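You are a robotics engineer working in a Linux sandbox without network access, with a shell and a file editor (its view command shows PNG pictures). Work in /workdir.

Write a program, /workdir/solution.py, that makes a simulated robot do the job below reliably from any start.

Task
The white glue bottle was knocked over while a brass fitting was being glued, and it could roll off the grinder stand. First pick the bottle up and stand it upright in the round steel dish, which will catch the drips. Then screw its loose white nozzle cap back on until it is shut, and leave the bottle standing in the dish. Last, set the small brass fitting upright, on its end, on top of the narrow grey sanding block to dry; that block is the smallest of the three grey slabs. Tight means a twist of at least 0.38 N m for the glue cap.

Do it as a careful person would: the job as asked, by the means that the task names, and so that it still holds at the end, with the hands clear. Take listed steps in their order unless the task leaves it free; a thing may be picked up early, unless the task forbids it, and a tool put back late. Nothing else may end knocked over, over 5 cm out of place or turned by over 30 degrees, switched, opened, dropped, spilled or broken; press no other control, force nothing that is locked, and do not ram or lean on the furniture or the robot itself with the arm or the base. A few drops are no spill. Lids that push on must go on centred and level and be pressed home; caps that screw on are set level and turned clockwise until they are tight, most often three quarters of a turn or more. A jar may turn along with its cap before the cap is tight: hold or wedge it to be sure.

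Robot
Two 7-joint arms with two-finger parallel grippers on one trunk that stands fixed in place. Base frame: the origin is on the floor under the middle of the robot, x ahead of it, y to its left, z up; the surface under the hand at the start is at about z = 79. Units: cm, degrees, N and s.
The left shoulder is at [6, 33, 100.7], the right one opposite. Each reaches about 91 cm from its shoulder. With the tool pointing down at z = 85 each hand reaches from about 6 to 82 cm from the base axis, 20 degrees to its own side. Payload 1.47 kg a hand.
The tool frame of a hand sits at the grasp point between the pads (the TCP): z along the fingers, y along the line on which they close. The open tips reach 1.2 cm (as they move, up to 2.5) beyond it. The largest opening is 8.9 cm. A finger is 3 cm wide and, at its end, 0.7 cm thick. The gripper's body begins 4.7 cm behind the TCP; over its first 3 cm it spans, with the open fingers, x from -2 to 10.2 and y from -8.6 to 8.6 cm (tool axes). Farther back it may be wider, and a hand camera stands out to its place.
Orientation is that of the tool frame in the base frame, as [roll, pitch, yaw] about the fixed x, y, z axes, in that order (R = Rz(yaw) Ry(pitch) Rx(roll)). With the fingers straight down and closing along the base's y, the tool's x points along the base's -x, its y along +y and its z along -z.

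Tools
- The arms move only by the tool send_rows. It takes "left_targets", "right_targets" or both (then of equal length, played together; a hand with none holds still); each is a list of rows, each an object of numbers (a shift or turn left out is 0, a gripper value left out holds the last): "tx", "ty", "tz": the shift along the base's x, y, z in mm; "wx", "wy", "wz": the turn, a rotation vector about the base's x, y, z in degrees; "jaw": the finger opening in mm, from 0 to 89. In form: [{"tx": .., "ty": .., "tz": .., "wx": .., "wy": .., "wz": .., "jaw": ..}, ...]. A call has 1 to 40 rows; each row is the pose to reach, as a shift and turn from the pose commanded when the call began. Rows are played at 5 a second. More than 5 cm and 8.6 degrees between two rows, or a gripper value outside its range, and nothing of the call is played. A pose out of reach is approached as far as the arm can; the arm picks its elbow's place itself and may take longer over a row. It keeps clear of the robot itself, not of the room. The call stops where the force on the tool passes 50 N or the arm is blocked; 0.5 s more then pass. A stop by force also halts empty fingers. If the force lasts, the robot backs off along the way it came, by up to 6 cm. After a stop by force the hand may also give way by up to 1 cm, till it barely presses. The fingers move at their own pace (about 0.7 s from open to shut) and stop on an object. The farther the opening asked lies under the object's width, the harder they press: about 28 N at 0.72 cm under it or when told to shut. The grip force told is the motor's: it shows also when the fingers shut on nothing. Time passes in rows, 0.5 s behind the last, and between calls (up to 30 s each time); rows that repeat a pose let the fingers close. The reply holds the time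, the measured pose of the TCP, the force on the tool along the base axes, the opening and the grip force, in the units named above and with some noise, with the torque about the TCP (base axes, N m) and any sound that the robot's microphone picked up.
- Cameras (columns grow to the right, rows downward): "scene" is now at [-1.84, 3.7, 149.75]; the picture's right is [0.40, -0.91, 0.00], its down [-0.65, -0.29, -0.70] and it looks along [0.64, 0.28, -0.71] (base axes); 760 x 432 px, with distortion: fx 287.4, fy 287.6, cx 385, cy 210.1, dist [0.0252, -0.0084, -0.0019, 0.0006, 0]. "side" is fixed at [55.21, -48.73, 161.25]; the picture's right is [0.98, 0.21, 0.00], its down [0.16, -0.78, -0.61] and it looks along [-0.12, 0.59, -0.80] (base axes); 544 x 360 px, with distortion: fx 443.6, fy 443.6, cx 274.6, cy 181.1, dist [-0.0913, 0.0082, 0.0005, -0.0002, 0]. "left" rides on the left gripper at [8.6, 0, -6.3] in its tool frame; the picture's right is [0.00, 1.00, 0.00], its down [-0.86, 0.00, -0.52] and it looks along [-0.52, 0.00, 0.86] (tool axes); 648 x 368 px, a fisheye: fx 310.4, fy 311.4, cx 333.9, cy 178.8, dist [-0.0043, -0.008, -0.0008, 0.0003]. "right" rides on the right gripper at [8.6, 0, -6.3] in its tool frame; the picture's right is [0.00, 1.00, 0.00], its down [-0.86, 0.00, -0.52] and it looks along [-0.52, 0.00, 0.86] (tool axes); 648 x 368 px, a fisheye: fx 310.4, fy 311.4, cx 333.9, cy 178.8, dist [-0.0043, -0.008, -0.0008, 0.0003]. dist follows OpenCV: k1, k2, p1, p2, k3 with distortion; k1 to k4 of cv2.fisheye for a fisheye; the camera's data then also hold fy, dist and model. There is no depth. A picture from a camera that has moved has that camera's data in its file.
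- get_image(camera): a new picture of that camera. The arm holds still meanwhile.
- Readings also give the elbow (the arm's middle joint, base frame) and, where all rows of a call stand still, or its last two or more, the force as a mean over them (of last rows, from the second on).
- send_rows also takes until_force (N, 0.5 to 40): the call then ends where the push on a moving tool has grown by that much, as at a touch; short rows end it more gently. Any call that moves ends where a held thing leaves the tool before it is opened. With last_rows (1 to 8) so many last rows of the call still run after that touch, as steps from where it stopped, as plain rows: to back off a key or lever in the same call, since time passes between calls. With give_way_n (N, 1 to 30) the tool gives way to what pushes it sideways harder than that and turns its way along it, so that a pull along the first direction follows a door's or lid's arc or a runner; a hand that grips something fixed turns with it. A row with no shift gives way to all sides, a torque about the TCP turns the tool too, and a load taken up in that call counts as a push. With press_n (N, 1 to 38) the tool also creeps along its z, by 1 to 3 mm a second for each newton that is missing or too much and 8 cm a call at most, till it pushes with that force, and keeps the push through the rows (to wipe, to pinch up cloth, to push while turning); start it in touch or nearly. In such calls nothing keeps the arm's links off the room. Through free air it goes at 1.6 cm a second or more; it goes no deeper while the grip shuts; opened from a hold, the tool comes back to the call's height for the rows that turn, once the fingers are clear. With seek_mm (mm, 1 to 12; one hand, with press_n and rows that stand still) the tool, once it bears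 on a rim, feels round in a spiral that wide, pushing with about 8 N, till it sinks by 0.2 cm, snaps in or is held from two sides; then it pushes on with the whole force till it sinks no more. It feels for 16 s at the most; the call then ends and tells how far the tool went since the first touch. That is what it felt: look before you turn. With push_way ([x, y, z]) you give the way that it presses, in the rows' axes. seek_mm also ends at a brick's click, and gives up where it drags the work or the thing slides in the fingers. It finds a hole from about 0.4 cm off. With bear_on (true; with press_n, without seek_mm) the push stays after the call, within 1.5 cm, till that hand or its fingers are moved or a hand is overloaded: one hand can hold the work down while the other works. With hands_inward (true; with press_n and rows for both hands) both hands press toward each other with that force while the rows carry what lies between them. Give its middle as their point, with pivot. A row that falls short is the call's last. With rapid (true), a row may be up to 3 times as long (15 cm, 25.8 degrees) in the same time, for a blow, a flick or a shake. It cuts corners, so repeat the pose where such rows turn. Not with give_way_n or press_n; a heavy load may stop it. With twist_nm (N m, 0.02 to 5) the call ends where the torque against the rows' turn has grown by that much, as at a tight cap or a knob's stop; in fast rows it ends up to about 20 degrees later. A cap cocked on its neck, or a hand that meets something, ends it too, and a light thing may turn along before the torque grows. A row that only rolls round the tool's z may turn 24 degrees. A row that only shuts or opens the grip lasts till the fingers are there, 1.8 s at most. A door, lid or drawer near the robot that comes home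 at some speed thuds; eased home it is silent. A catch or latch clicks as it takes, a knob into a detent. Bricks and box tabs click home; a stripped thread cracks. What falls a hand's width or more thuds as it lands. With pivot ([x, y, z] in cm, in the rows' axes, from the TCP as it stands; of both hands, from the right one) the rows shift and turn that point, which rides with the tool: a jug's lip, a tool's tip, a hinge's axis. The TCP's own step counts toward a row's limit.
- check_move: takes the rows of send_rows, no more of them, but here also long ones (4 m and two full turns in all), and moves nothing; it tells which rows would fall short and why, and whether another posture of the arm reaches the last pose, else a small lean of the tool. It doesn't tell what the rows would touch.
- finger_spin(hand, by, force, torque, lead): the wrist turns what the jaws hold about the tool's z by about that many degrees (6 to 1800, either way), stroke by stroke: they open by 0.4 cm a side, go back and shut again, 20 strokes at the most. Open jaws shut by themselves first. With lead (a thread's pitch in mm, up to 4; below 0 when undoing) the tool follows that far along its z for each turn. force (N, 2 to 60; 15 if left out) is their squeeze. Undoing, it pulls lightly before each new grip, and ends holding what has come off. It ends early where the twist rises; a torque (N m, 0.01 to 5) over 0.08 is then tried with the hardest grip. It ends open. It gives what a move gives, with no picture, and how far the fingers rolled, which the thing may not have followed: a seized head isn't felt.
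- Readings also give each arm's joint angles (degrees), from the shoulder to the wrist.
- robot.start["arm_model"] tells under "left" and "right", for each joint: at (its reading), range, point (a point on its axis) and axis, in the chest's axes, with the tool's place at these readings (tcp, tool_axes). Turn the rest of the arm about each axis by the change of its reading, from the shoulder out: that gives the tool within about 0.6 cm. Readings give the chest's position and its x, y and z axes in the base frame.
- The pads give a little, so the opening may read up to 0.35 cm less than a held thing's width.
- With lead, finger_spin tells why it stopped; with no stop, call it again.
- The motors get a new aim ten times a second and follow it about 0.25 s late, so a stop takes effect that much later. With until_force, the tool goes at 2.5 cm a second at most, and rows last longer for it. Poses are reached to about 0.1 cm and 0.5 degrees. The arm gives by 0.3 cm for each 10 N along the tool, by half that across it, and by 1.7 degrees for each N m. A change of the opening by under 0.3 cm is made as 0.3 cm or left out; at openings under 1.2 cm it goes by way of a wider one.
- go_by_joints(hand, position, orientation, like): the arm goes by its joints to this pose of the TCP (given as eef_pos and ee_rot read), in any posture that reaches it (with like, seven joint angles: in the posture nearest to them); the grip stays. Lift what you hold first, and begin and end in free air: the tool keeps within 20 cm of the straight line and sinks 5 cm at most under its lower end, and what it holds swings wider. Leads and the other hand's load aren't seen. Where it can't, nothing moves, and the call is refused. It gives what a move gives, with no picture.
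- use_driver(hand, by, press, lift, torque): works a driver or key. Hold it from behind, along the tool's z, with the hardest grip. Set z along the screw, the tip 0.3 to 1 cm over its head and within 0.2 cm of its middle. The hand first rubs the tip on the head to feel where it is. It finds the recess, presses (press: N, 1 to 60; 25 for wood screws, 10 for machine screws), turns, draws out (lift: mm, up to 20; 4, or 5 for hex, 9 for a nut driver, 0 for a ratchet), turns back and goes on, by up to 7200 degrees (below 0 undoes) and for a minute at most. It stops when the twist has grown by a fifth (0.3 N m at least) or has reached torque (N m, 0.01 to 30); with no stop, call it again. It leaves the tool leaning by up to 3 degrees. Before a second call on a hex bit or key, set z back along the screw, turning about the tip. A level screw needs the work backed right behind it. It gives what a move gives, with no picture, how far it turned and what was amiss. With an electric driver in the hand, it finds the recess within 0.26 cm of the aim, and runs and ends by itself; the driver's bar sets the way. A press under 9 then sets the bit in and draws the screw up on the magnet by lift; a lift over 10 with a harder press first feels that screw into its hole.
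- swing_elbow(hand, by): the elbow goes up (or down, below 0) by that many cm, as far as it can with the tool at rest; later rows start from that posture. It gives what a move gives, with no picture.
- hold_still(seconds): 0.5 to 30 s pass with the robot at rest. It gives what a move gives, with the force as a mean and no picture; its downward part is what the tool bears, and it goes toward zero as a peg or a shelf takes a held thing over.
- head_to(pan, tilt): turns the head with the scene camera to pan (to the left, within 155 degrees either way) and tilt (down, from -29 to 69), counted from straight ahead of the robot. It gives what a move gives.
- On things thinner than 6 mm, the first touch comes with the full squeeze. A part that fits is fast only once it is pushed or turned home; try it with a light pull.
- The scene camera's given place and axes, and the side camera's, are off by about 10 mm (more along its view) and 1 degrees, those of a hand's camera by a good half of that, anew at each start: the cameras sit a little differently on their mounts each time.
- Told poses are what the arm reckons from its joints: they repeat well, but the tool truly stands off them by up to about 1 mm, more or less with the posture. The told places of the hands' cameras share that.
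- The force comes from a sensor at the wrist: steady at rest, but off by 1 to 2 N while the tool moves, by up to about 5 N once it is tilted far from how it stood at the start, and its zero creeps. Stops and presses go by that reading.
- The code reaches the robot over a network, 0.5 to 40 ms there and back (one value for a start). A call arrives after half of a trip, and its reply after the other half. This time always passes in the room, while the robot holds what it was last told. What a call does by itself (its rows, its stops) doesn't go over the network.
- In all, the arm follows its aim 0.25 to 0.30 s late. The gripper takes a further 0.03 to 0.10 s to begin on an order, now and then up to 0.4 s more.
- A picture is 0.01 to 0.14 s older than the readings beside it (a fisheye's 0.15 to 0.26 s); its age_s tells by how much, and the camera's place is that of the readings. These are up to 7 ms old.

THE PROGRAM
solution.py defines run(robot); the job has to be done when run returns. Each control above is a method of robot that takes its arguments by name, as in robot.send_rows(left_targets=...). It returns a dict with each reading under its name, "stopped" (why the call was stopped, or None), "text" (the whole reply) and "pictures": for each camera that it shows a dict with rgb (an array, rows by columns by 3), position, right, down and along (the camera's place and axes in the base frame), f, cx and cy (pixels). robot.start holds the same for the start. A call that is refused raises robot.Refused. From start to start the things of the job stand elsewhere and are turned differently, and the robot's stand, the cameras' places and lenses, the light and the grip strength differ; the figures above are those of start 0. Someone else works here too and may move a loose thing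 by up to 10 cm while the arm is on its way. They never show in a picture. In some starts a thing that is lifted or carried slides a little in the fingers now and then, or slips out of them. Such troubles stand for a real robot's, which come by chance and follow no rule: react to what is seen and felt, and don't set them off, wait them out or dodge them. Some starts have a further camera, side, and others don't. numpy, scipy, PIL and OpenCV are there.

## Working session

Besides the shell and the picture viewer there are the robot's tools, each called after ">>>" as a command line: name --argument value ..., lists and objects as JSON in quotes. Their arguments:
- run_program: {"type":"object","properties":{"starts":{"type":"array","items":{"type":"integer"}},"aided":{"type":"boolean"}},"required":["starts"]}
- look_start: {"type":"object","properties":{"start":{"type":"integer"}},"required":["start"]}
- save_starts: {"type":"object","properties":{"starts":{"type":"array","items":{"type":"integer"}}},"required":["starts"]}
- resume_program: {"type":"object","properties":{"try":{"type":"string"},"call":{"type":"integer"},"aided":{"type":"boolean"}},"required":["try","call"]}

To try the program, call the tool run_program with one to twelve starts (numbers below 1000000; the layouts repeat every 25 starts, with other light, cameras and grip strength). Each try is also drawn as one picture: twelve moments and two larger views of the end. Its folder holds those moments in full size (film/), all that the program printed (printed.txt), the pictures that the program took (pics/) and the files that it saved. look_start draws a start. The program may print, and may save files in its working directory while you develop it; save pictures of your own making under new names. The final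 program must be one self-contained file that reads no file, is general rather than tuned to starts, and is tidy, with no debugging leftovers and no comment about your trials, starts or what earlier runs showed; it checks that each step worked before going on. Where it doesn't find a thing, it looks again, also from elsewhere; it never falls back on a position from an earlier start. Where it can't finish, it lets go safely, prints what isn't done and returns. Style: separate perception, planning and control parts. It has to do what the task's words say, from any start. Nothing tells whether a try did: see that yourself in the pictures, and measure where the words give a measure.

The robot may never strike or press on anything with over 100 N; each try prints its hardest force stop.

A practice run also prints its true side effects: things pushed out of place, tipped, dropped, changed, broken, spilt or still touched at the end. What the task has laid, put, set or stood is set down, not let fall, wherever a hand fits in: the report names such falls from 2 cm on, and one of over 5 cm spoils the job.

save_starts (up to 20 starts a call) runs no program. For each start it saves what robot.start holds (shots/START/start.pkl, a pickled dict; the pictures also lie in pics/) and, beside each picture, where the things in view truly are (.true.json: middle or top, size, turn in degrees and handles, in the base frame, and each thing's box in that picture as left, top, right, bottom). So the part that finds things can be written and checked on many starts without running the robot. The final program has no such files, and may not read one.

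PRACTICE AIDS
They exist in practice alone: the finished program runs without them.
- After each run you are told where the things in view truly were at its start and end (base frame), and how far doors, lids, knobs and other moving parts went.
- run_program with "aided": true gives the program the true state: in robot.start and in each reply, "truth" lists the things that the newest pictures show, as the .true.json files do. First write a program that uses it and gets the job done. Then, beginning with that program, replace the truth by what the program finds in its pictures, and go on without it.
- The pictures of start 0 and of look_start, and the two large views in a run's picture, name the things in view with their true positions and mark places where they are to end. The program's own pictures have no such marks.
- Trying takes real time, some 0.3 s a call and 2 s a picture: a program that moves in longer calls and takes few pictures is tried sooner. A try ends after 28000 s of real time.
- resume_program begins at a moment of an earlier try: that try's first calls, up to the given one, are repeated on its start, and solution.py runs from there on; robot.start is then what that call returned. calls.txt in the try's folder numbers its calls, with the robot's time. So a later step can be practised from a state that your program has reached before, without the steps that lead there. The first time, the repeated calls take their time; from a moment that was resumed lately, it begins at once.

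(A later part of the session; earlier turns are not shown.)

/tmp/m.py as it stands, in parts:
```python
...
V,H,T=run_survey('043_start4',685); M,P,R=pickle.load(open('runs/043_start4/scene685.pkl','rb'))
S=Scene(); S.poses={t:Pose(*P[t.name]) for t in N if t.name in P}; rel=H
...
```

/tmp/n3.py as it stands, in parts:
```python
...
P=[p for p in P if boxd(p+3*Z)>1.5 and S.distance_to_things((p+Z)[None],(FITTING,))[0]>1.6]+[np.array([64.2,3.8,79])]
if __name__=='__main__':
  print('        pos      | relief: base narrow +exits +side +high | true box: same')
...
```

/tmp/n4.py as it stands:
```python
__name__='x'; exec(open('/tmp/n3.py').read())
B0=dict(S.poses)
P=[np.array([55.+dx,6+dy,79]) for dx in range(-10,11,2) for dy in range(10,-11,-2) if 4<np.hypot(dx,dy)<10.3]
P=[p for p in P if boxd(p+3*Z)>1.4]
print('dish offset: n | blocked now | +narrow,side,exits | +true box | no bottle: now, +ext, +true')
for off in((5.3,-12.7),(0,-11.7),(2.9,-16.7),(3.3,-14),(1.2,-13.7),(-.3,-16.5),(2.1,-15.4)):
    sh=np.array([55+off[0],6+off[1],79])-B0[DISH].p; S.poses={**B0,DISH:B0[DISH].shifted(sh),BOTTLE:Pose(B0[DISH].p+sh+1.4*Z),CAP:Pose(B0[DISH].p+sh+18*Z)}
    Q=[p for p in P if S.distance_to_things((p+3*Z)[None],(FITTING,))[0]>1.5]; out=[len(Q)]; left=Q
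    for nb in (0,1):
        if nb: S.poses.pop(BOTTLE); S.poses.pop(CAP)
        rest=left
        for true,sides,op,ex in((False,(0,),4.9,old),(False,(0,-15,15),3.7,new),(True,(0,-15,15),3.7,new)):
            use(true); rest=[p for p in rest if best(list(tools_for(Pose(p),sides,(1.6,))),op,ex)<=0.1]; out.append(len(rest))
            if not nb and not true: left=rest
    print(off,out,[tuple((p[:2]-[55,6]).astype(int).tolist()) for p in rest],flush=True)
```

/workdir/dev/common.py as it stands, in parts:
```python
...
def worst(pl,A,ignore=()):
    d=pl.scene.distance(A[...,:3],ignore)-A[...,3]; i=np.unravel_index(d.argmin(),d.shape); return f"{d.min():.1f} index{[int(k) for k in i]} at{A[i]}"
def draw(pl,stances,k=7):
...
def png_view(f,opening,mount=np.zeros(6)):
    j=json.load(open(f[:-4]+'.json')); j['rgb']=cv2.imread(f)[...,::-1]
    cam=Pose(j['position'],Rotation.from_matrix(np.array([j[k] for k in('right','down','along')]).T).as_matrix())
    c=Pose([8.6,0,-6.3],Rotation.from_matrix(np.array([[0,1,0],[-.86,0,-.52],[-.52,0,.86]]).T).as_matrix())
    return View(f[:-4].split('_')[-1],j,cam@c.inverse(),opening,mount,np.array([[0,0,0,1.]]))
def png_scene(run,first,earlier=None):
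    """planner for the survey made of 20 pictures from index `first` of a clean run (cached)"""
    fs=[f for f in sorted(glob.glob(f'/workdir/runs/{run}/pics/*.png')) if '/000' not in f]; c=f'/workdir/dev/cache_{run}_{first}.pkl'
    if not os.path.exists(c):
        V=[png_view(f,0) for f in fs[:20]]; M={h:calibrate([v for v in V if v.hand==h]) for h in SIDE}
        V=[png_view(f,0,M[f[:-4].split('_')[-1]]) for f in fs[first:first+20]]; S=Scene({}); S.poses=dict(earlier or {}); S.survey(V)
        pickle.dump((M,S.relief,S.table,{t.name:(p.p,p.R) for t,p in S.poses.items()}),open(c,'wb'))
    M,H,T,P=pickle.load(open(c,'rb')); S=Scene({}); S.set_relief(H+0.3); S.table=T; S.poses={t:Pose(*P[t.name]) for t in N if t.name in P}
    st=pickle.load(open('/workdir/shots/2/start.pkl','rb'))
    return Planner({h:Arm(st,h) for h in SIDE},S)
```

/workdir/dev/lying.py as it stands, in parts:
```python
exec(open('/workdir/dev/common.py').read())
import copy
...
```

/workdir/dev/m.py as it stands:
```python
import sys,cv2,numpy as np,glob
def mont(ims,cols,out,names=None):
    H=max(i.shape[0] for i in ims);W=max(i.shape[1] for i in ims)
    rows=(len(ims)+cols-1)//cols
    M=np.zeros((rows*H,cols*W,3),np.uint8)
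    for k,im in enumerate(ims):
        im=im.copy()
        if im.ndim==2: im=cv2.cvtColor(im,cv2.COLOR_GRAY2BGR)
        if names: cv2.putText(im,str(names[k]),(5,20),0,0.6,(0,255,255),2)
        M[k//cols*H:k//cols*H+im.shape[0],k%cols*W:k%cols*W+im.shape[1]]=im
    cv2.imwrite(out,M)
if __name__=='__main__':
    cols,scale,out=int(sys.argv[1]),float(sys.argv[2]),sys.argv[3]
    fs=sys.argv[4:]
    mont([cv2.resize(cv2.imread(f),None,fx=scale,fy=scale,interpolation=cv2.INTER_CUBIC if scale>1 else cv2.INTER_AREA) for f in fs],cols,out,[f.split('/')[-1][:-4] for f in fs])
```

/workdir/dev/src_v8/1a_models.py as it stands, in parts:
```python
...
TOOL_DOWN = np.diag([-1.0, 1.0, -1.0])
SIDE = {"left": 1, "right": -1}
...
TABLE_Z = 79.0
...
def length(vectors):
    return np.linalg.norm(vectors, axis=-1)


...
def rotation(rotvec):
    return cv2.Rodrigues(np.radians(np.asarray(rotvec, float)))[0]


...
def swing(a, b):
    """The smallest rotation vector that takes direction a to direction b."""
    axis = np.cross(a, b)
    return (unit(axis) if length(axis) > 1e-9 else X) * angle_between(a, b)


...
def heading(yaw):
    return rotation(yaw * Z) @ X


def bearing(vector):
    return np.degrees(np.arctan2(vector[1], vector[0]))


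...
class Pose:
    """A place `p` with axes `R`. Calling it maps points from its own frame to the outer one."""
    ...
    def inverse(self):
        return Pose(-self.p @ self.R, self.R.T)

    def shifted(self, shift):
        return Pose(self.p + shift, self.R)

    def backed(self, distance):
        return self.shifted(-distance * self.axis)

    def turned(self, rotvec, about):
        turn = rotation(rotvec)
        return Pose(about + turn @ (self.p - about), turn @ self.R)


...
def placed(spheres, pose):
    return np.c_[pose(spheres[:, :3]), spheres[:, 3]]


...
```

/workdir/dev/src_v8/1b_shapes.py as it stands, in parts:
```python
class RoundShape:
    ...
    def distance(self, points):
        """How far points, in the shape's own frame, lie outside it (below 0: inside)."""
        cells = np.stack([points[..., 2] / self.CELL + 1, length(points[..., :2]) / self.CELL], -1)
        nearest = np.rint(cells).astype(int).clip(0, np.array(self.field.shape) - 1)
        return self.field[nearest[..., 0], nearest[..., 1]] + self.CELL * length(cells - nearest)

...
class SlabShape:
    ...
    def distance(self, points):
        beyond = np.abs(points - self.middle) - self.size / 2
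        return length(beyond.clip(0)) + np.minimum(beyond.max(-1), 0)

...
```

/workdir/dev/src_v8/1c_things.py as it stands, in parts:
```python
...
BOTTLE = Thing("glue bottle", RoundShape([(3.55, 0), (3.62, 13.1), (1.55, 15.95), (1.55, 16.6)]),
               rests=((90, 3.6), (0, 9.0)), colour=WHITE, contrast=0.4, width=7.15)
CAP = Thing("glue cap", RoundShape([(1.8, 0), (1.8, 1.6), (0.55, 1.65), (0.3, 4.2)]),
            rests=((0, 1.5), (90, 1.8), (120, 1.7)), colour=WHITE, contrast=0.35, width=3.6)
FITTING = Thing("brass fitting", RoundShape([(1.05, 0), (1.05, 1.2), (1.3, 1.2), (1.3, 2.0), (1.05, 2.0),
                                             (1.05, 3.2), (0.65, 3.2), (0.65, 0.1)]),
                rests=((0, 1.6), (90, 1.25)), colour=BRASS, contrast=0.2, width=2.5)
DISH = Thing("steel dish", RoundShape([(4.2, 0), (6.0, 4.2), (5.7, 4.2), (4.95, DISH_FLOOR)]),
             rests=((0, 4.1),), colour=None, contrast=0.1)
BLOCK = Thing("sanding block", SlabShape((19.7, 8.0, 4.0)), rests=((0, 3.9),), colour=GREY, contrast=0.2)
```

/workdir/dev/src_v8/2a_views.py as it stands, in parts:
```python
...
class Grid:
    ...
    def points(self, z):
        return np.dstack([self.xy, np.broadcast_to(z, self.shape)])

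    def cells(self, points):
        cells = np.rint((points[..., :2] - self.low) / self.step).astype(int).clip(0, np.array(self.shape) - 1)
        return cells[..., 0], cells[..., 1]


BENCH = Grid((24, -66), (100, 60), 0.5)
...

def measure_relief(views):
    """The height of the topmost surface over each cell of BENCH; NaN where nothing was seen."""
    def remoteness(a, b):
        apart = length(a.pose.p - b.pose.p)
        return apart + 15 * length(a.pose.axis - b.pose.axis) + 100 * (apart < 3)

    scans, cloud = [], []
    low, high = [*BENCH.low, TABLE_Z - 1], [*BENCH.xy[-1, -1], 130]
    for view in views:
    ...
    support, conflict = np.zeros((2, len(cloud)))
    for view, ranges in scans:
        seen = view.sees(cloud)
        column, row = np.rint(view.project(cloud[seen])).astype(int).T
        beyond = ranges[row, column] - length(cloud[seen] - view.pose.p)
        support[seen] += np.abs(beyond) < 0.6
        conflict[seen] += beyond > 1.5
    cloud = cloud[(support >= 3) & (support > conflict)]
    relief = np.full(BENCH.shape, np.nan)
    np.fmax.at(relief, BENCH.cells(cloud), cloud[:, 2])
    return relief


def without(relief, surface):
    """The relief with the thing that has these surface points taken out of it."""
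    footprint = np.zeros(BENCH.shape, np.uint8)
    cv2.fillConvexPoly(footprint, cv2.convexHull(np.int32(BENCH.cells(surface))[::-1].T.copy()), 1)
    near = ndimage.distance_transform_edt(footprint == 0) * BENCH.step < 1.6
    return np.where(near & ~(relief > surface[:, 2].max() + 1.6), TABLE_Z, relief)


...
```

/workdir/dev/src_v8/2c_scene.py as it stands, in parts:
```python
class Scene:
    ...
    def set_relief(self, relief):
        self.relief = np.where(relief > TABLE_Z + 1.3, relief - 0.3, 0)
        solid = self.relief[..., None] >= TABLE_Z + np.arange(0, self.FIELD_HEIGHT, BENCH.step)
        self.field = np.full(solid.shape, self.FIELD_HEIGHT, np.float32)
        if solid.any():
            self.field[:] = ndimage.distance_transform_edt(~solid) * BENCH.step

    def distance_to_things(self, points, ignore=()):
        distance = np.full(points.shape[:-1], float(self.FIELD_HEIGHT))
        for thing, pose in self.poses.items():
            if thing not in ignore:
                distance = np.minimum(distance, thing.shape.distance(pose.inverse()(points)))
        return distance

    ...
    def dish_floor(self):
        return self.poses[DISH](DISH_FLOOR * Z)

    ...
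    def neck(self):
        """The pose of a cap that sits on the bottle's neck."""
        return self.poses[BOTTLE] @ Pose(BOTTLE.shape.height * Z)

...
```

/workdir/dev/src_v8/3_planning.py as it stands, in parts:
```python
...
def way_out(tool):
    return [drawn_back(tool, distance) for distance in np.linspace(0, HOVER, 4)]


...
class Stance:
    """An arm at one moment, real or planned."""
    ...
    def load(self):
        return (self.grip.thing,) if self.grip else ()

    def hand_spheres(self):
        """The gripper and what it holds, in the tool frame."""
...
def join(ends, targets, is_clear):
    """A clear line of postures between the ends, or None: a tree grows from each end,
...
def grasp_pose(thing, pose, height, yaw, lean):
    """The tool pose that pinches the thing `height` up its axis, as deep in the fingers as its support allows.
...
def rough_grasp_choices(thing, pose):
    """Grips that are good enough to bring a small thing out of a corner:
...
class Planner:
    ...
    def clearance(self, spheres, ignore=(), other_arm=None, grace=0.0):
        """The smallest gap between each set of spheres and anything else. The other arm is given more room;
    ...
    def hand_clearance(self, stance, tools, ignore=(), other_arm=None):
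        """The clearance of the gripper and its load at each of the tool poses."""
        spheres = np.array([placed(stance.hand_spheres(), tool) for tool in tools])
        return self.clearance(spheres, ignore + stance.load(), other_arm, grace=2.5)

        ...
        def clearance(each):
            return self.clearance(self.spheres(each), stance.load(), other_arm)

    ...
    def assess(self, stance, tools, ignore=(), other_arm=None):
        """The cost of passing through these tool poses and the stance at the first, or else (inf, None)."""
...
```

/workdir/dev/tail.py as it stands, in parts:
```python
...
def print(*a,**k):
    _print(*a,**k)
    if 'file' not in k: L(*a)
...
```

```bash
cd /workdir && cat > /tmp/k2.py <<'E'
exec(open('/workdir/dev/common.py').read())
pl=png_scene('045_start617342',38); S=pl.scene
F=S.poses[FITTING]=Pose([58.7,3.0,79]); S.set_relief(without(np.maximum(S.relief+0.3,79),F(FITTING.shape.surface)))
BOX=Pose([60.2,16.6,89.0],rotation(-57*Z)@rotation(22*Y)); HALF=np.array([9.5,7.1,7.0])
def boxd(p):
    q=np.abs(BOX.inverse()(p))-HALF; return length(q.clip(0))+q.max(-1).clip(None,0)
H0=S.relief.copy(); B0=dict(S.poses)
near=np.min([boxd(BENCH.points(z)) for z in range(80,100,2)],0)<2.5
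def use(true):
    S.set_relief(np.where(near&true&(BENCH.xy[...,1]<22),0,H0)+0.3); S.__dict__.pop('distance',None)
    if true: f=S.distance; S.distance=lambda p,ignore=():np.minimum(f(p,ignore),boxd(p))
def top(n=5,choices=rough_grasp_choices):
    res=[]
    for tool,op,aw in choices(FITTING,S.poses[FITTING]):
        st=Stance('left',tool,op); c=pl.hand_clearance(st,way_out(tool),(FITTING,)); res.append((c.min(),c,st))
    res.sort(key=lambda r:-r[0])
    for m,c,st in res[:n]:
        sw=swing(-Z,st.tool.axis); print('  ',c,st.tool.p,'yaw',round(bearing((rotation(-sw)@st.tool.R@TOOL_DOWN)[:,0])),'lean',round(length(sw)*-np.sign(st.tool.R[2,0])),[round(pl.assess(replace(st,hand=h),way_out(st.tool),(FITTING,))[0],1) for h in SIDE])
if __name__=='__main__':
  print('fitting in box frame',BOX.inverse()(F.p), 'corners',BOX(HALF*[1,-1,1]),BOX(HALF*[1,-1,-1]))
  for true in (0,1):
    for bottle in (1,0):
        S.poses={k:v for k,v in B0.items() if bottle or k not in (BOTTLE,CAP)}; use(bool(true)); print('true box',true,'bottle',bottle); top()
E
python3 /tmp/k2.py; time timeout 500 python3 /tmp/n4.py
```

```text
fitting in box frame [13.56 -8.67 -5.31] corners [60.47  3.15 91.93] [57.61  7.55 78.95]
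true box 0 bottle 1
   [-0.95 -0.23 -0.23 -0.23] [58.59  2.81 83.15] yaw -120 lean -12 [inf, inf]
   [-1.14  0.07  0.08  0.08] [58.56  2.84 83.15] yaw -130 lean -12 [inf, inf]
   [-1.18 -0.24 -0.24 -0.24] [58.62  2.87 82.51] yaw -120 lean -12 [inf, inf]
   [-1.59 -0.48 -0.24 -0.24] [58.66  2.92 81.87] yaw -120 lean -12 [inf, inf]
   [-1.6  -0.25  0.05  0.05] [58.6   2.88 82.51] yaw -130 lean -12 [inf, inf]
true box 0 bottle 0
   [0.2  0.42 0.43 1.84] [57.81  1.93 82.67] yaw -130 lean -60 [np.float64(7.8), np.float64(8.6)]
   [0.05 0.22 0.22 0.22] [57.96  2.11 83.  ] yaw -130 lean -48 [inf, inf]
   [-0.06  0.13  0.14  1.16] [57.97  2.13 82.18] yaw -130 lean -60 [inf, inf]
   [-0.14 -0.14 -0.14 -0.13] [58.12  2.   83.  ] yaw -120 lean -48 [inf, inf]
   [-0.15  0.46  0.46  1.97] [57.63  2.11 82.67] yaw -140 lean -60 [inf, inf]
true box 1 bottle 1
   [-0.06  0.73  1.37  2.19] [57.33  3.24 82.67] yaw 170 lean -60 [inf, inf]
   [-0.31  0.27  1.84  3.27] [57.39  3.48 82.67] yaw 160 lean -60 [inf, inf]
   [ 0.03  0.25  0.25 -0.38] [58.61  2.51 83.25] yaw 80 lean 24 [inf, inf]
   [-0.46  0.12  1.68  2.95] [57.64  3.39 82.18] yaw 160 lean -60 [inf, inf]
   [-0.48  0.47  1.23  1.8 ] [57.59  3.2  82.18] yaw 170 lean -60 [inf, inf]
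true box 1 bottle 0
   [0.64 0.57 0.57 0.57] [58.21  2.41 83.2 ] yaw 50 lean 36 [np.float64(4.9), np.float64(6.3)]
   [0.38 0.46 0.46 1.97] [57.63  2.11 82.67] yaw -140 lean -60 [np.float64(6.3), np.float64(7.5)]
   [0.35 0.42 0.43 1.84] [57.81  1.93 82.67] yaw -130 lean -60 [np.float64(6.7), np.float64(7.6)]
   [0.28 0.97 0.97 0.31] [58.45  2.57 83.25] yaw 60 lean 24 [np.float64(6.6), np.float64(6.7)]
   [0.25 0.52 0.52 0.52] [58.38  2.62 83.25] yaw 50 lean 24 [np.float64(6.7), np.float64(6.8)]
dish offset: n | blocked now | +narrow,side,exits | +true box | no bottle: now, +ext, +true
(5.3, -12.7) [55, 11, 8, 4, 7, 7, 3] [(4, 4), (8, -6), (10, -2)]
(0, -11.7) [49, 16, 11, 5, 9, 8, 2] [(4, 4), (6, -8)]
(2.9, -16.7) [61, 10, 7, 2, 6, 6, 2] [(4, 4), (8, -2)]
(3.3, -14) [55, 12, 9, 2, 6, 6, 1] [(4, 4)]
(1.2, -13.7) [55, 14, 9, 4, 6, 6, 2] [(4, 4), (6, 0)]
(-0.3, -16.5) [59, 9, 7, 2, 6, 6, 2] [(4, 4), (8, -2)]
(2.1, -15.4) [59, 12, 8, 3, 6, 6, 1] [(4, 4)]
real	1m53.632s
user	1m47.301s
sys	0m6.490s
```

```bash
cd /workdir; cat > /tmp/k3.py <<'E'
exec(open('/workdir/dev/common.py').read())
import inspect
src=open('/workdir/src/2a_views.py').read()
body=src[src.index('def measure_relief'):src.index('def without')].replace('def measure_relief','def measure_cloud').replace("    relief = np.full(BENCH.shape, np.nan)","    return cloud, support[(support >= 3) & (support > conflict)]\n    relief = np.full(BENCH.shape, np.nan)")
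exec(body)
for run,first in (('045_start617342',37),('031_start633327',37),('045_start617342',0),('045_start834409',0),('045_start729861',0)):
    fs=[f for f in sorted(glob.glob(f'/workdir/runs/{run}/pics/*.png')) if '/000' not in f]
    png_scene(run,first); M=pickle.load(open(f'/workdir/dev/cache_{run}_{first}.pkl','rb'))[0]
    V=[png_view(f,0,M[f[:-4].split('_')[-1]]) for f in fs[first:first+20]]; print(run,[f[-13:-4] for f in (fs[first],fs[first+19])])
    pickle.dump(measure_cloud(V),open(f'/workdir/dev/cloud_{run}_{first}.pkl','wb'))
E
python3 /tmp/k3.py; cat > /tmp/k4.py <<'E'
exec(open('/workdir/dev/common.py').read())
ims=[]
for run,first,b in (('045_start617342',37,[60.2,16.6,89]),('045_start617342',0,[60.2,16.6,89]),('045_start834409',0,[55.2,21.6,89])):
    C,sup=pickle.load(open(f'/workdir/dev/cloud_{run}_{first}.pkl','rb'))
    B=Pose(b,rotation(-57*Z)); T=Pose(b,rotation(-57*Z)@rotation(22*Y)); q=B.inverse()(C); m=(np.abs(q[:,0]-5)<17)&(np.abs(q[:,1]+2)<14)&(C[:,2]>80.3); q=q[m]; k=13; row=[]
    cs=B.inverse()(T(np.array(list(itertools.product((-9.5,9.5),(-7.1,7.1),(-7,7))))))
    for (i,j),sel in (((0,2),q[:,1]<-4),((0,2),(q[:,1]>-4)&(q[:,1]<8)),((0,1),q[:,2]<1)):
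        im=np.zeros((24*k,32*k,3),np.uint8); px=lambda p:(int((p[i]+12)*k),int((12-p[j])*k))
        for p in q[sel]: cv2.circle(im,px(p),1,(255,255,255),-1)
        for a in cs:
            for c in cs:
                if any(abs(length(a-c)-l)<.01 for l in (19,14.2,14)): cv2.line(im,px(a),px(c),(0,0,255),1)
        row.append(im)
    ims.append(np.hstack(row))
cv2.imwrite('/tmp/v.png',np.vstack(ims))
E
python3 /tmp/k4.py
```

```text
045_start617342 ['/247_left', '314_right']
031_start633327 ['/251_left', '318_right']
045_start617342 ['/012_left', '089_right']
045_start834409 ['/015_left', '092_right']
045_start729861 ['/014_left', '091_right']
```

View /tmp/v.png

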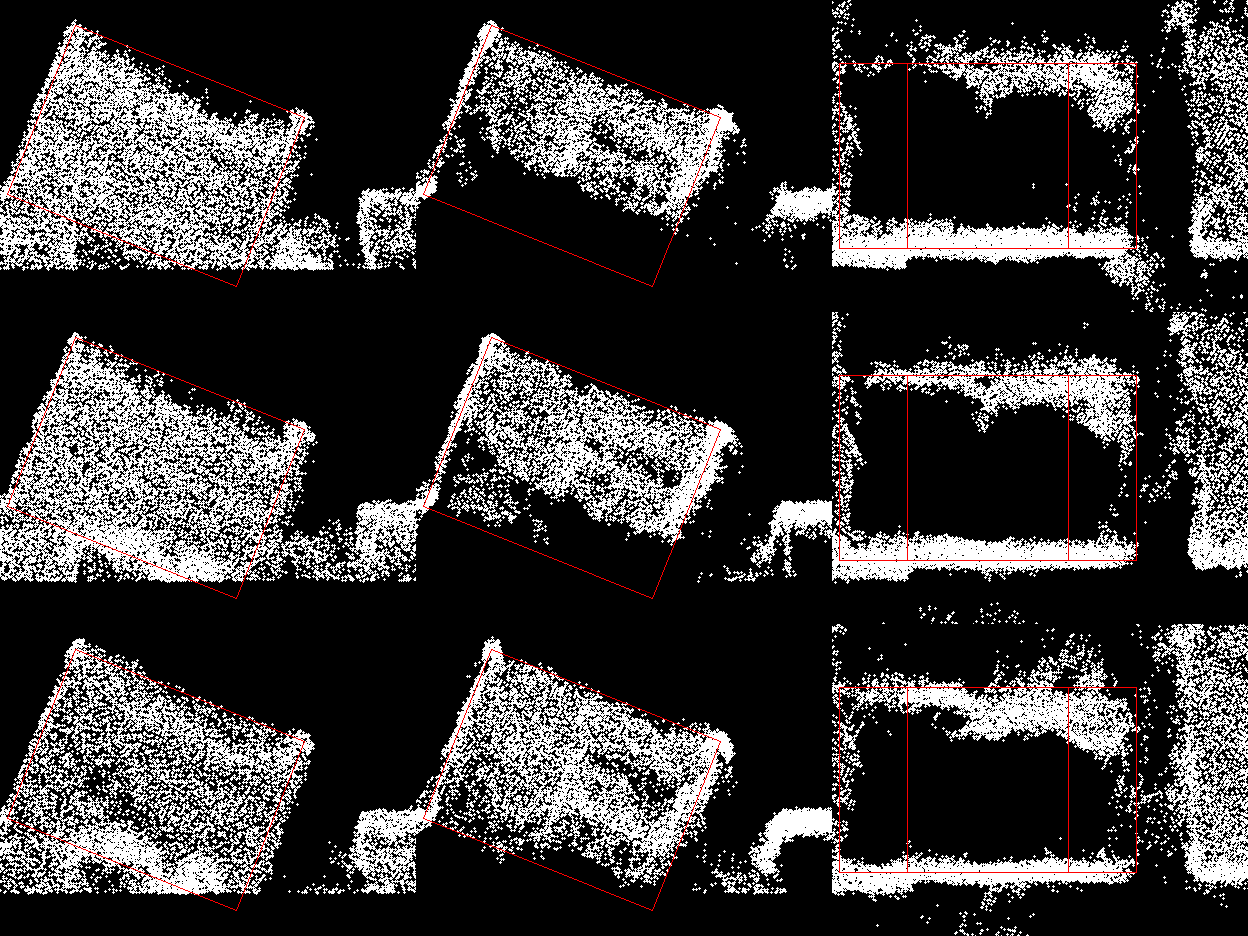

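```bash
cd /workdir && cat > /tmp/k5.py <<'E'
exec(open('/workdir/dev/common.py').read())
HALF=np.array([9.5,7.1,7.0])
SC=(('045_start617342',37,[50,6]),('045_start834409',0,[45,11]),('045_start729861',0,[55,6]),('031_start633327',37,[55,6]))
def family(kind):
    P=Pose([0,0,79.]); out=[]
    if kind=='rough': out=[(t,o,a) for t,o,a in rough_grasp_choices(FITTING,P)]
    else:
        d=np.random.default_rng(0)
        for k in range(6000):
            yaw,lean,b=d.uniform(0,360),d.uniform(-68,68),d.uniform(0,0.6); cant=d.uniform(-20,20)*('cant' in kind); off=d.uniform(-1,1)*('off' in kind)
            t=grasp_pose(FITTING,P,1.6,yaw,lean).backed(b).shifted(1.15*b*Z)
            t=t.turned(cant*heading(yaw),P(1.6*Z)).shifted(abs(cant)/60*Z); t=t.shifted(off*t.R[:,1])
            out.append((t,3.6+2*abs(off)+abs(cant)/30,abs(lean)/30+4*b+abs(cant)/10+abs(off)))
    return out,np.array([[placed(Stance('left',t,o).hand_spheres(),w) for w in way_out(t)] for t,o,a in out])
def load(run,first,f0):
    pl=png_scene(run,first); S=pl.scene; C=pickle.load(open(f'/workdir/dev/cloud_{run}_{first}.pkl','rb'))[0]
    if first:
        F=Pose([58.7,3,79] if '617' in run else [64.2,3.8,79]); S.set_relief(without(np.maximum(S.relief+0.3,79),F(FITTING.shape.surface))); C=C[FITTING.shape.distance(F.inverse()(C))>1.2]
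    S.poses[BOTTLE]=Pose(S.dish_floor()); S.poses[CAP]=S.neck(); S.poses.pop(FITTING,None)
    return pl,S,C,Pose([f0[0]+10.2,f0[1]+10.6,89.0],rotation(-57*Z)@rotation(22*Y))
def boxd(BOX,p):
    q=np.abs(BOX.inverse()(p))-HALF; return length(q.clip(0))+q.max(-1).clip(None,0)
def seen_field(S,C,dens):
    shape=S.field.shape; C=C[C[:,2]<S.relief[BENCH.cells(C)]+0.6]; vox=np.zeros(shape,np.float32)
    vox[(*BENCH.cells(C),np.rint((C[:,2]-TABLE_Z)/0.5).astype(int).clip(0,shape[2]-1))]=1
    solid=(vox>0)&(ndimage.uniform_filter(vox,3)>dens/27); solid[:,:,:3]=False
    return (ndimage.distance_transform_edt(~solid)*0.5).astype(np.float32)
def clear(pl,A): return np.concatenate([pl.clearance(a,(FITTING,),grace=2.5).min(-1) for a in np.array_split(A,len(A)//500+1)])
if __name__=='__main__':
  FAM={k:family(k) for k in('rough','fine','fine cant','fine cant off')}
  tot={}
  for run,first,f0 in SC:
    pl,S,C,BOX=load(run,first,f0); H0,F0=S.relief.copy(),S.field.copy()
    near=np.min([boxd(BOX,BENCH.points(z)) for z in range(80,100,2)],0)<2.5
    S.set_relief(np.where(near&(BENCH.xy[...,1]<f0[1]+16),0,H0)+0.3); HT,FT=S.relief,S.field; S.relief,S.field=H0,F0
    FS=seen_field(S,C,9.5); dist=S.distance
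    def use(m,allow=0):
        S.__dict__.pop('distance',None); S.relief,S.field={'relief':(H0,F0),'seen':(0*H0,FS+allow),'true':(HT,FT)}[m]
        if m=='true': S.distance=lambda p,ignore=():np.minimum(dist(p,ignore),boxd(BOX,p))
    P=[np.array([f0[0]+dx,f0[1]+dy,79.]) for dx in range(-10,11,2) for dy in range(10,-11,-2) if 4<np.hypot(dx,dy)<10.3]
    P=[p for p in P if boxd(BOX,p+3*Z)>1.5 and S.distance_to_things((p+3*Z)[None])[0]>1.5]+([np.array([58.7,3,79])] if '617' in run else [])
    print(run,len(P),'dish',S.poses[DISH].p[:2]-f0)
    for p in P:
        sh=np.r_[p[:2],0,0]; use('relief')
        if clear(pl,FAM['rough'][1]+sh).max()>0.1: continue
        row=[]
        for k,(_,A) in FAM.items():
            use('seen',0.5); c=clear(pl,A+sh); i=c.argmax(); use('true'); t=clear(pl,A[np.argsort(-c)[:300]]+sh); row.append(f'{c[i]:5.1f}{t[0]:5.1f}{t.max():5.1f}')
            tot.setdefault(k,[]).append((c[i],t[0]))
        print(f'{p[0]-f0[0]:4.0f}{p[1]-f0[1]:4.0f} gap{boxd(BOX,p+3*Z)-1.05:4.1f} |',' |'.join(row),flush=True)
  for k,v in tot.items(): v=np.array(v); print(k,len(v),'planned',(v[:,0]>0.1).sum(),'and true>-0.3',((v[:,0]>0.1)&(v[:,1]>-0.3)).sum())
E
time python3 /tmp/k5.py
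```

```text
045_start617342 48 dish [ -0.07 -11.57]
   0  10 gap 1.2 |   0.1  0.2  1.2 |  0.1  0.1  1.3 |  0.1  0.5  1.3 |  0.4  0.6  1.5
   2   6 gap 1.2 |   0.7  0.9  0.9 |  0.6  0.8  0.8 |  0.8  1.0  1.0 |  1.1  1.3  1.3
   2  -4 gap 6.7 |  -0.2 -0.2 -0.2 | -0.0 -0.0 -0.0 |  0.2  0.2  0.2 |  0.3  0.3  0.3
   4   4 gap 0.6 |  -0.0  0.3  0.3 |  0.0  0.0  0.2 |  0.6  0.3  0.3 |  0.8  0.5  0.6
   4  -4 gap 5.1 |   0.0  0.0  0.0 |  0.0  0.0  0.0 |  0.1 -1.2  0.1 |  0.1  0.1  0.1
   6   0 gap 1.1 |   0.1  0.1  0.1 |  0.1 -1.9  0.1 |  0.1 -0.4  0.1 |  0.1 -5.2  0.1
   6  -2 gap 2.3 |   0.6  0.5  0.5 |  0.6 -1.2  0.5 |  0.8  0.0  0.6 |  0.8 -0.6  0.6
   6  -6 gap 5.7 |  -0.5 -0.5 -0.5 | -0.5 -0.5 -0.5 | -0.2 -1.6 -0.3 | -0.2 -0.2 -0.2
   8  -2 gap 1.4 |  -0.1 -1.2 -0.5 | -0.1 -0.5 -0.4 | -0.0 -6.0 -0.5 |  0.0 -1.2 -0.5
   8  -4 gap 3.3 |   0.1 -0.5 -0.2 |  0.1 -0.8 -0.0 |  0.4 -1.7 -0.1 |  0.4 -1.6 -0.1
  10  -2 gap 1.8 |   0.0 -1.8 -0.5 |  0.1 -1.6 -0.5 |  0.1 -2.0 -0.6 |  0.2 -1.9 -0.3
   9  -3 gap 2.3 |  -0.1 -0.1 -0.1 | -0.0 -0.6 -0.0 |  0.0 -0.2 -0.2 |  0.0 -0.6 -0.4
045_start834409 59 dish [  1.44 -15.21]
   0  10 gap 1.2 |   0.1  0.4  1.2 |  0.2  0.0  1.3 |  0.1  0.3  1.3 |  0.4  0.6  1.5
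   2   6 gap 1.2 |   0.5  0.9  0.9 |  0.5  0.6  0.8 |  0.9  0.9  1.0 |  1.1  1.1  1.3
   2  -8 gap 9.4 |   0.0  0.0  0.3 |  0.1  0.1  0.2 |  0.4  0.4  0.4 |  0.7  0.7  0.7
   4   4 gap 0.6 |   0.3  0.3  0.3 |  0.2  0.1  0.2 |  0.3  0.3  0.3 |  0.7  0.5  0.6
   4  -8 gap 8.3 |  -0.2 -0.2 -0.2 | -0.2 -0.2 -0.2 | -0.0 -0.0 -0.0 |  0.1  0.1  0.1
   6   0 gap 1.1 |   0.5  0.8  0.8 |  0.5  0.4  0.7 |  0.6  0.6  0.7 |  0.7  0.8  1.0
   6  -8 gap 7.5 |   0.0  0.0  0.0 |  0.0  0.0  0.0 |  0.0  0.0  0.0 |  0.2  0.2  0.2
   8  -2 gap 1.4 |  -0.0 -0.5 -0.2 | -0.1 -0.5 -0.2 | -0.0 -0.5 -0.2 |  0.0 -0.5 -0.2
   8  -4 gap 3.3 |   1.0  1.1  1.1 |  1.0  0.8  1.1 |  1.0  0.7  1.0 |  0.8  0.9  0.9
  10  -2 gap 1.8 |  -0.1 -2.9 -0.6 |  0.1 -1.6 -0.3 | -0.1 -0.4 -0.4 |  0.1 -1.9 -0.4
045_start729861 62 dish [  1.7  -17.29]
   0  10 gap 1.2 |   0.3 -0.2  1.2 |  0.4 -0.1  1.2 |  0.3 -0.1  1.2 |  0.5  0.2  1.2
   2   6 gap 1.2 |   0.8  0.9  0.9 |  0.8  0.7  0.8 |  0.9  0.9  1.0 |  1.2  0.9  1.3
   4   4 gap 0.6 |   0.3  0.1  0.3 |  0.4  0.2  0.2 |  0.3  0.2  0.2 |  0.6  0.4  0.4
   6   0 gap 1.1 |   0.9  0.8  0.8 |  0.9  1.1  1.1 |  0.8  0.7  0.9 |  1.2  1.2  1.2
   8  -2 gap 1.4 |   0.1 -0.1  0.0 |  0.1 -0.1  0.1 |  0.2 -0.5  0.4 |  0.5 -0.4  0.5
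   8  -4 gap 3.3 |   1.1  1.4  1.4 |  1.1  1.4  1.4 |  1.1  1.2  1.4 |  1.0  1.4  1.4
  10  -2 gap 1.8 |  -0.0 -0.4 -0.4 |  0.1 -0.3 -0.2 |  0.1 -0.6 -0.2 |  0.1 -1.2 -0.4
031_start633327 54 dish [  5.19 -12.7 ]
   0  10 gap 1.2 |   0.1  0.2  1.2 |  0.1  0.0  1.3 |  0.1  0.0  1.3 |  0.3  0.2  1.5
   2   6 gap 1.2 |   0.8  0.9  0.9 |  0.8  0.8  0.8 |  1.0  0.9  1.0 |  1.2  1.1  1.3
   4   4 gap 0.6 |   0.6  0.1  0.3 |  0.6  0.2  0.2 |  0.6  0.2  0.3 |  0.6  0.3  0.6
   6   0 gap 1.1 |   0.7  0.4  0.4 |  0.8  0.7  0.7 |  0.8  0.7  0.9 |  0.8  0.7  1.1
   8  -2 gap 1.4 |  -0.1 -0.5 -0.4 | -0.1 -0.5 -0.4 |  0.0 -0.1 -0.1 | -0.0 -1.5 -0.1
   8  -4 gap 3.3 |   0.1 -0.1  0.0 |  0.2  0.2  0.2 |  0.3 -0.1  0.2 |  0.2 -1.6  0.2
   8  -6 gap 5.2 |  -0.4 -0.4 -0.4 | -0.4 -0.4 -0.4 | -0.3 -0.3 -0.3 | -0.2 -1.1 -0.3
  10  -2 gap 1.8 |  -0.1 -1.9 -0.6 | -0.1 -1.0 -0.6 | -0.1 -2.2 -0.6 | -0.1 -2.2 -0.8
rough 37 planned 19 and true>-0.3 19
fine 37 planned 20 and true>-0.3 17
fine cant 37 planned 21 and true>-0.3 19
fine cant off 37 planned 28 and true>-0.3 22
real	2m36.769s
user	2m35.184s
sys	0m1.916s
```

```bash
cd /workdir && cat > /tmp/k6.py <<'E'
__name__='x'; exec(open('/tmp/k5.py').read())
fam,A=family('rough'); tot={}
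sp=Stance('left',None,3.6).hand_spheres()
for run,first,f0 in SC:
    pl,S,C,BOX=load(run,first,f0); H0,F0=S.relief.copy(),S.field.copy(); B0=dict(S.poses)
    near=np.min([boxd(BOX,BENCH.points(z)) for z in range(80,100,2)],0)<2.5
    S.set_relief(np.where(near&(BENCH.xy[...,1]<f0[1]+16),0,H0)+0.3); HT,FT=S.relief,S.field
    ER={}
    for e in (1,2,3):
        yy,xx=np.indices((4*e+1,)*2)-2*e; S.set_relief(ndimage.grey_erosion(H0,footprint=np.hypot(xx,yy)<=2*e)+0.3); ER[e]=(S.relief,S.field)
    FS=seen_field(S.__class__.__new__(S.__class__) if 0 else (setattr(S,'relief',H0) or S),C,9.5); dist=S.distance
    def use(m,bottle=True):
        S.poses={k:v for k,v in B0.items() if bottle or k not in(BOTTLE,CAP)}
        S.__dict__.pop('distance',None); S.relief,S.field={'relief':(H0,F0),'seen':(0*H0,FS+.5),'true':(HT,FT),**ER}[m]
        if m=='true': S.distance=lambda p,ignore=():np.minimum(dist(p,ignore),boxd(BOX,p))
    P=[np.array([f0[0]+dx,f0[1]+dy,79.]) for dx in range(-10,11,2) for dy in range(10,-11,-2) if 4<np.hypot(dx,dy)<10.3]
    P=[p for p in P if boxd(BOX,p+3*Z)>1.5 and S.distance_to_things((p+3*Z)[None])[0]>1.5]+([np.array([58.7,3,79])] if '617' in run else [])
    print(run,len(P),'   erode1     erode2     erode3    seen | no bottle: relief  erode1  erode2  seen  true')
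    for p in P:
        sh=np.r_[p[:2],0,0]; use('relief')
        if clear(pl,A+sh).max()>0.1: continue
        row=[]
        for m,b in ((1,1),(2,1),(3,1),('seen',1),('relief',0),(1,0),(2,0),('seen',0),('true',0)):
            use(m,b); c=clear(pl,A+sh); i=c.argmax(); use('true',b); t=clear(pl,A[[i]]+sh)[0]; row.append(f'{c[i]:5.1f}{t:5.1f}'); tot.setdefault((m,b),[]).append((c[i],t))
        use('true'); c=clear(pl,A+sh); i=c.argmax(); W=A[i]+sh; bd=boxd(BOX,W[...,:3])-W[...,3]; j=np.unravel_index(bd.argmin(),bd.shape); td=S.distance_to_things(W[...,:3],(BLOCK,))-W[...,3]; k=np.unravel_index(td.argmin(),td.shape)
        print(f'{p[0]-f0[0]:4.0f}{p[1]-f0[1]:4.0f}|','|'.join(row),f' box{bd.min():.1f}@{sp[j[1]][:3].round().astype(int)} thing{td.min():.1f}@{sp[k[1]][:3].round().astype(int)}',flush=True)
for k,v in tot.items(): v=np.array(v); print(k,len(v),'planned',(v[:,0]>0.1).sum(),'and true>-0.3',((v[:,0]>0.1)&(v[:,1]>-0.3)).sum(),'>-0.8',((v[:,0]>0.1)&(v[:,1]>-0.8)).sum())
E
time python3 /tmp/k6.py
```

```text
045_start617342 48    erode1     erode2     erode3    seen | no bottle: relief  erode1  erode2  seen  true
   0  10|  -0.0  0.2|  1.0  0.2|  2.1  0.6|  0.1  0.2| -2.9  0.2| -0.0  0.2|  1.0  0.2|  0.1  0.2|  1.2  1.2  box1.2@[ 1 -2  1] thing9.4@[ 0  4 -5]
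   2   6|   0.9  0.9|  1.8  0.9|  2.7  0.9|  0.7  0.9| -0.1  0.9|  0.9  0.9|  1.8  0.9|  0.7  0.9|  0.9  0.9  box0.9@[ 1 -2  2] thing3.6@[ 0  4 -7]
   2  -4|  -0.1 -0.2|  0.0 -0.2|  0.2 -1.9| -0.2 -0.2|  0.5  0.5|  0.5  0.5|  0.7 -1.4|  0.5  0.5|  0.5  0.5  box-0.2@[ 9  1 -7] thing-0.0@[-1 -2  2]
   4   4|   0.2  0.3|  1.2 -0.6|  1.9 -0.6| -0.0  0.3| -0.7 -0.7|  0.2  0.3|  1.2 -0.6| -0.0  0.3|  0.3  0.3  box0.3@[ 1 -2  2] thing1.4@[ -4   1 -10]
   4  -4|   0.0  0.0|  0.0 -0.4|  0.4 -6.5|  0.0  0.0|  0.9  0.9|  1.0  0.9|  1.3 -1.4|  1.0  0.9|  0.9  0.9  box0.7@[ 0 -4 -5] thing0.0@[1 2 2]
   6   0|   0.3  0.1|  1.0 -0.4|  2.7 -3.4|  0.1  0.1|  0.0 -0.0|  0.6 -0.0|  1.5 -2.6|  0.6 -0.0|  0.2  0.2  box0.1@[ 1 -2  2] thing0.3@[ 0  4 -4]
   6  -2|   1.0 -1.6|  1.3  0.3|  2.4 -4.7|  0.6  0.5|  0.6  0.6|  1.4 -1.5|  2.4 -1.5|  1.1  1.2|  1.2  1.2  box0.5@[ 1 -2  2] thing0.6@[ 0  3 -3]
   6  -6|  -0.2 -1.1| -0.1 -2.6|  0.3 -4.0| -0.5 -0.5|  0.7  0.7|  0.7  0.7|  1.1 -3.1|  0.7  0.7|  0.7  0.7  box1.3@[ 0 -3 -3] thing-0.5@[-1  2  1]
   8  -2|  -0.6 -5.0|  0.5 -5.7|  3.0 -3.6| -0.1 -1.3| -0.3  0.1|  0.6 -0.1|  1.7 -0.5|  0.6  0.6|  0.6  0.6  box-0.5@[ 1 -2  2] thing-0.1@[ 0  4 -4]
   8  -4|   0.3 -1.1|  1.4 -3.0|  2.5 -3.8|  0.1 -0.5|  0.9  0.9|  1.7  1.3|  2.7 -0.9|  1.6  1.3|  1.3  1.3  box-0.2@[ 0 -4 -5] thing-0.0@[ 0  3 -3]
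  10  -2|  -0.6 -4.4|  1.6 -2.4|  3.4 -2.5|  0.0 -1.4| -8.5 -3.2| -0.1 -0.7|  1.6 -2.4|  0.0 -1.4| -0.1 -0.1  box-0.5@[-1 -2  1] thing0.6@[ 9  1 -7]
   9  -3|  -0.2 -1.3|  1.2 -3.3|  3.0 -3.6| -0.1 -0.1|  0.2  0.3|  0.9  0.2|  2.0 -1.5|  0.7  0.2|  0.6  0.6  box-0.0@[ 1 -2  0] thing-0.1@[ 0  4 -4]
045_start834409 59    erode1     erode2     erode3    seen | no bottle: relief  erode1  erode2  seen  true
   0  10|   0.0  0.2|  1.5 -0.5|  3.6  0.6|  0.1  0.4|-13.8 -3.2|  0.0  0.2|  1.5 -0.5|  0.1  0.4|  1.2  1.2  box1.2@[ 1 -2  1] thing13.3@[ 0  4 -5]
   2   6|   0.7  0.7|  1.9  0.9|  3.4  0.5|  0.5  0.9| -0.1  0.7|  0.7  0.7|  1.9  0.9|  0.5  0.9|  0.9  0.9  box0.9@[ 1 -2  2] thing7.1@[ 0  4 -5]
   2  -8|   0.2  0.3|  0.3  0.3|  0.3  0.3|  0.0  0.0|  0.3  0.3|  0.3  0.3|  0.3  0.3|  0.3  0.3|  0.3  0.3  box0.3@[ 9  1 -7] thing0.3@[-1 -2  2]
   4   4|   0.3  0.1|  1.1  0.1|  2.5  0.1|  0.3  0.3| -9.7 -3.2|  0.3  0.1|  1.1  0.1|  0.3  0.3|  0.3  0.3  box0.3@[ 1 -2  2] thing4.8@[  0   2 -10]
   4  -8|  -0.2 -0.2|  0.0 -4.5|  0.1 -4.9| -0.2 -0.2|  0.5  0.5|  0.5  0.5|  0.7 -0.9|  0.5  0.5|  0.5  0.5  box0.3@[ 9  1 -7] thing-0.2@[-1 -2  2]
   6   0|   0.9  0.8|  1.6 -0.0|  2.7 -2.6|  0.5  0.8|  0.0  0.8|  0.9  0.8|  1.8 -0.5|  0.5  0.8|  0.8  0.8  box0.8@[ 1 -2  2] thing0.9@[ -4   1 -10]
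   6  -8|   0.0  0.0|  1.2 -3.8|  1.3 -5.2|  0.0  0.0|  0.7  0.7|  1.0 -0.0|  1.4 -2.4|  1.0  0.4|  0.7  0.7  box0.2@[  0  -2 -10] thing0.0@[-1  2  0]
   8  -2|  -0.0 -0.2|  2.3 -1.5|  3.8 -3.0| -0.0 -0.5| -1.4 -1.4|  0.5 -0.1|  2.5 -1.8|  0.4 -1.1| -0.1 -0.1  box-0.2@[ 1 -2  2] thing0.3@[ -4   1 -10]
   8  -4|   0.5  0.4|  3.2 -2.2|  4.0 -3.0|  1.0  1.1|  0.9  0.9|  1.9  0.7|  3.6 -1.0|  1.1  0.9|  1.1  1.1  box1.1@[ 1 -2  1] thing1.1@[ 0  4 -4]
  10  -2|  -1.6 -2.5|  2.7 -2.5|  3.7 -2.5| -0.1 -2.9|-10.2 -9.3| -1.1 -1.2|  2.7 -2.5| -0.1 -2.9| -0.6 -0.6  box-0.5@[ 1 -2  0] thing-0.6@[ -4   1 -10]
045_start729861 62    erode1     erode2     erode3    seen | no bottle: relief  erode1  erode2  seen  true
   0  10|   0.0  0.2|  1.0  0.2|  3.7 -0.4|  0.3 -0.2| -9.4 -3.2|  0.0  0.2|  1.0  0.2|  0.3 -0.2|  1.2  1.2  box1.2@[ 1 -2  1] thing15.4@[ 0  4 -5]
   2   6|   0.7  0.7|  1.8  0.9|  3.8 -0.2|  0.8  0.9| -0.0  0.9|  0.7  0.7|  1.8  0.9|  0.8  0.9|  0.9  0.9  box0.9@[ 1 -2  2] thing9.0@[ 0  4 -5]
   4   4|   0.2  0.3|  1.1  0.3|  2.5  0.3|  0.3  0.1| -7.8 -3.2|  0.2  0.3|  1.1  0.3|  0.3  0.1|  0.3  0.3  box0.3@[ 1 -2  2] thing6.7@[  0   2 -10]
   6   0|   0.7  0.8|  1.7  0.8|  2.7  0.8|  0.9  0.8| -0.0  0.8|  0.7  0.8|  1.7  0.8|  0.9  0.8|  0.8  0.8  box0.8@[ 1 -2  2] thing2.7@[ -4   1 -10]
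   8  -2|   0.2 -1.7|  1.2 -0.3|  2.4 -2.7|  0.1 -0.1| -1.8 -1.8|  0.5 -0.1|  1.2 -1.7|  0.1 -0.1|  0.0  0.0  box0.2@[ 1 -2  2] thing0.0@[ -4   1 -10]
   8  -4|   0.7 -0.9|  1.6 -2.9|  3.6 -0.7|  1.1  1.4|  0.8  1.0|  1.8  1.0|  2.6 -1.0|  1.3  1.0|  1.4  1.4  box1.4@[ 1 -2  1] thing1.5@[ 0  4 -5]
  10  -2|   0.0 -2.9|  1.2 -2.4|  3.3 -2.5| -0.0 -0.4| -9.5 -8.7|  0.0 -0.6|  1.2 -2.4| -0.0 -0.4| -0.4 -0.4  box-0.4@[ 9 -1 -7] thing1.4@[ -4   1 -10]
031_start633327 54    erode1     erode2     erode3    seen | no bottle: relief  erode1  erode2  seen  true
   0  10|   0.3  0.2|  1.8 -0.4|  3.7 -1.2|  0.1  0.2|-12.1 -3.2|  0.3  0.2|  1.8 -0.4|  0.1  0.2|  1.2  1.2  box1.2@[ 1 -2  1] thing12.5@[ 0  4 -5]
   2   6|   0.9  0.9|  3.2  0.7|  4.1 -0.5|  0.8  0.9|  0.0  0.9|  0.9  0.9|  3.2  0.7|  0.8  0.9|  0.9  0.9  box0.9@[ 1 -2  2] thing6.1@[ 0  4 -5]
   4   4|   0.2  0.3|  2.6 -0.8|  4.1 -1.4|  0.6  0.1| -7.5 -3.2|  0.2  0.3|  2.6 -0.8|  0.6  0.1|  0.3  0.3  box0.3@[ 1 -2  2] thing3.6@[ 0  4 -5]
   6   0|   0.5 -0.0|  2.1 -0.2|  3.3 -0.5|  0.7  0.4| -0.0  0.2|  0.5 -0.0|  2.1 -0.2|  0.7  0.4|  0.4  0.4  box0.4@[ 1 -2  2] thing0.7@[ 0  4 -4]
   8  -2|  -0.1 -1.9|  0.7 -1.9|  2.0 -4.9| -0.1 -0.5| -2.0 -2.0|  0.3 -0.1|  1.1 -1.7|  0.3 -0.1| -0.1 -0.1  box-0.4@[ 9 -1 -7] thing-0.4@[ 0  4 -7]
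   8  -4|  -0.0  0.0|  0.4 -0.3|  0.8 -4.0|  0.1 -0.1|  0.5  0.7|  1.1  0.5|  1.6 -0.8|  0.7  0.7|  0.7  0.7  box0.8@[ 0 -3 -3] thing0.0@[ 0  3 -3]
   8  -6|  -0.4 -0.4| -0.2 -2.6| -0.0 -7.2| -0.4 -0.4| -0.2 -0.2| -0.1 -1.8|  0.0 -1.8| -0.2 -0.2| -0.2 -0.2  box-0.3@[ 0 -4 -5] thing-0.4@[-1  2  2]
  10  -2|  -2.6 -7.0| -0.1 -3.3|  0.9 -5.1| -0.1 -1.9| -8.5 -3.2| -1.2 -1.2|  0.7 -2.1|  0.0 -1.8| -0.5 -0.5  box-0.6@[ 1 -2  0] thing-0.3@[ 0  3 -3]
(1, 1) 37 planned 19 and true>-0.3 15 >-0.8 15
(2, 1) 37 planned 31 and true>-0.3 14 >-0.8 20
(3, 1) 37 planned 36 and true>-0.3 9 >-0.8 14
('seen', 1) 37 planned 19 and true>-0.3 19 >-0.8 19
('relief', 0) 37 planned 12 and true>-0.3 12 >-0.8 12
(1, 0) 37 planned 29 and true>-0.3 28 >-0.8 28
(2, 0) 37 planned 36 and true>-0.3 11 >-0.8 17
('seen', 0) 37 planned 30 and true>-0.3 29 >-0.8 29
('true', 0) 37 planned 29 and true>-0.3 29 >-0.8 29
real	1m43.137s
user	1m41.040s
sys	0m2.396s
```

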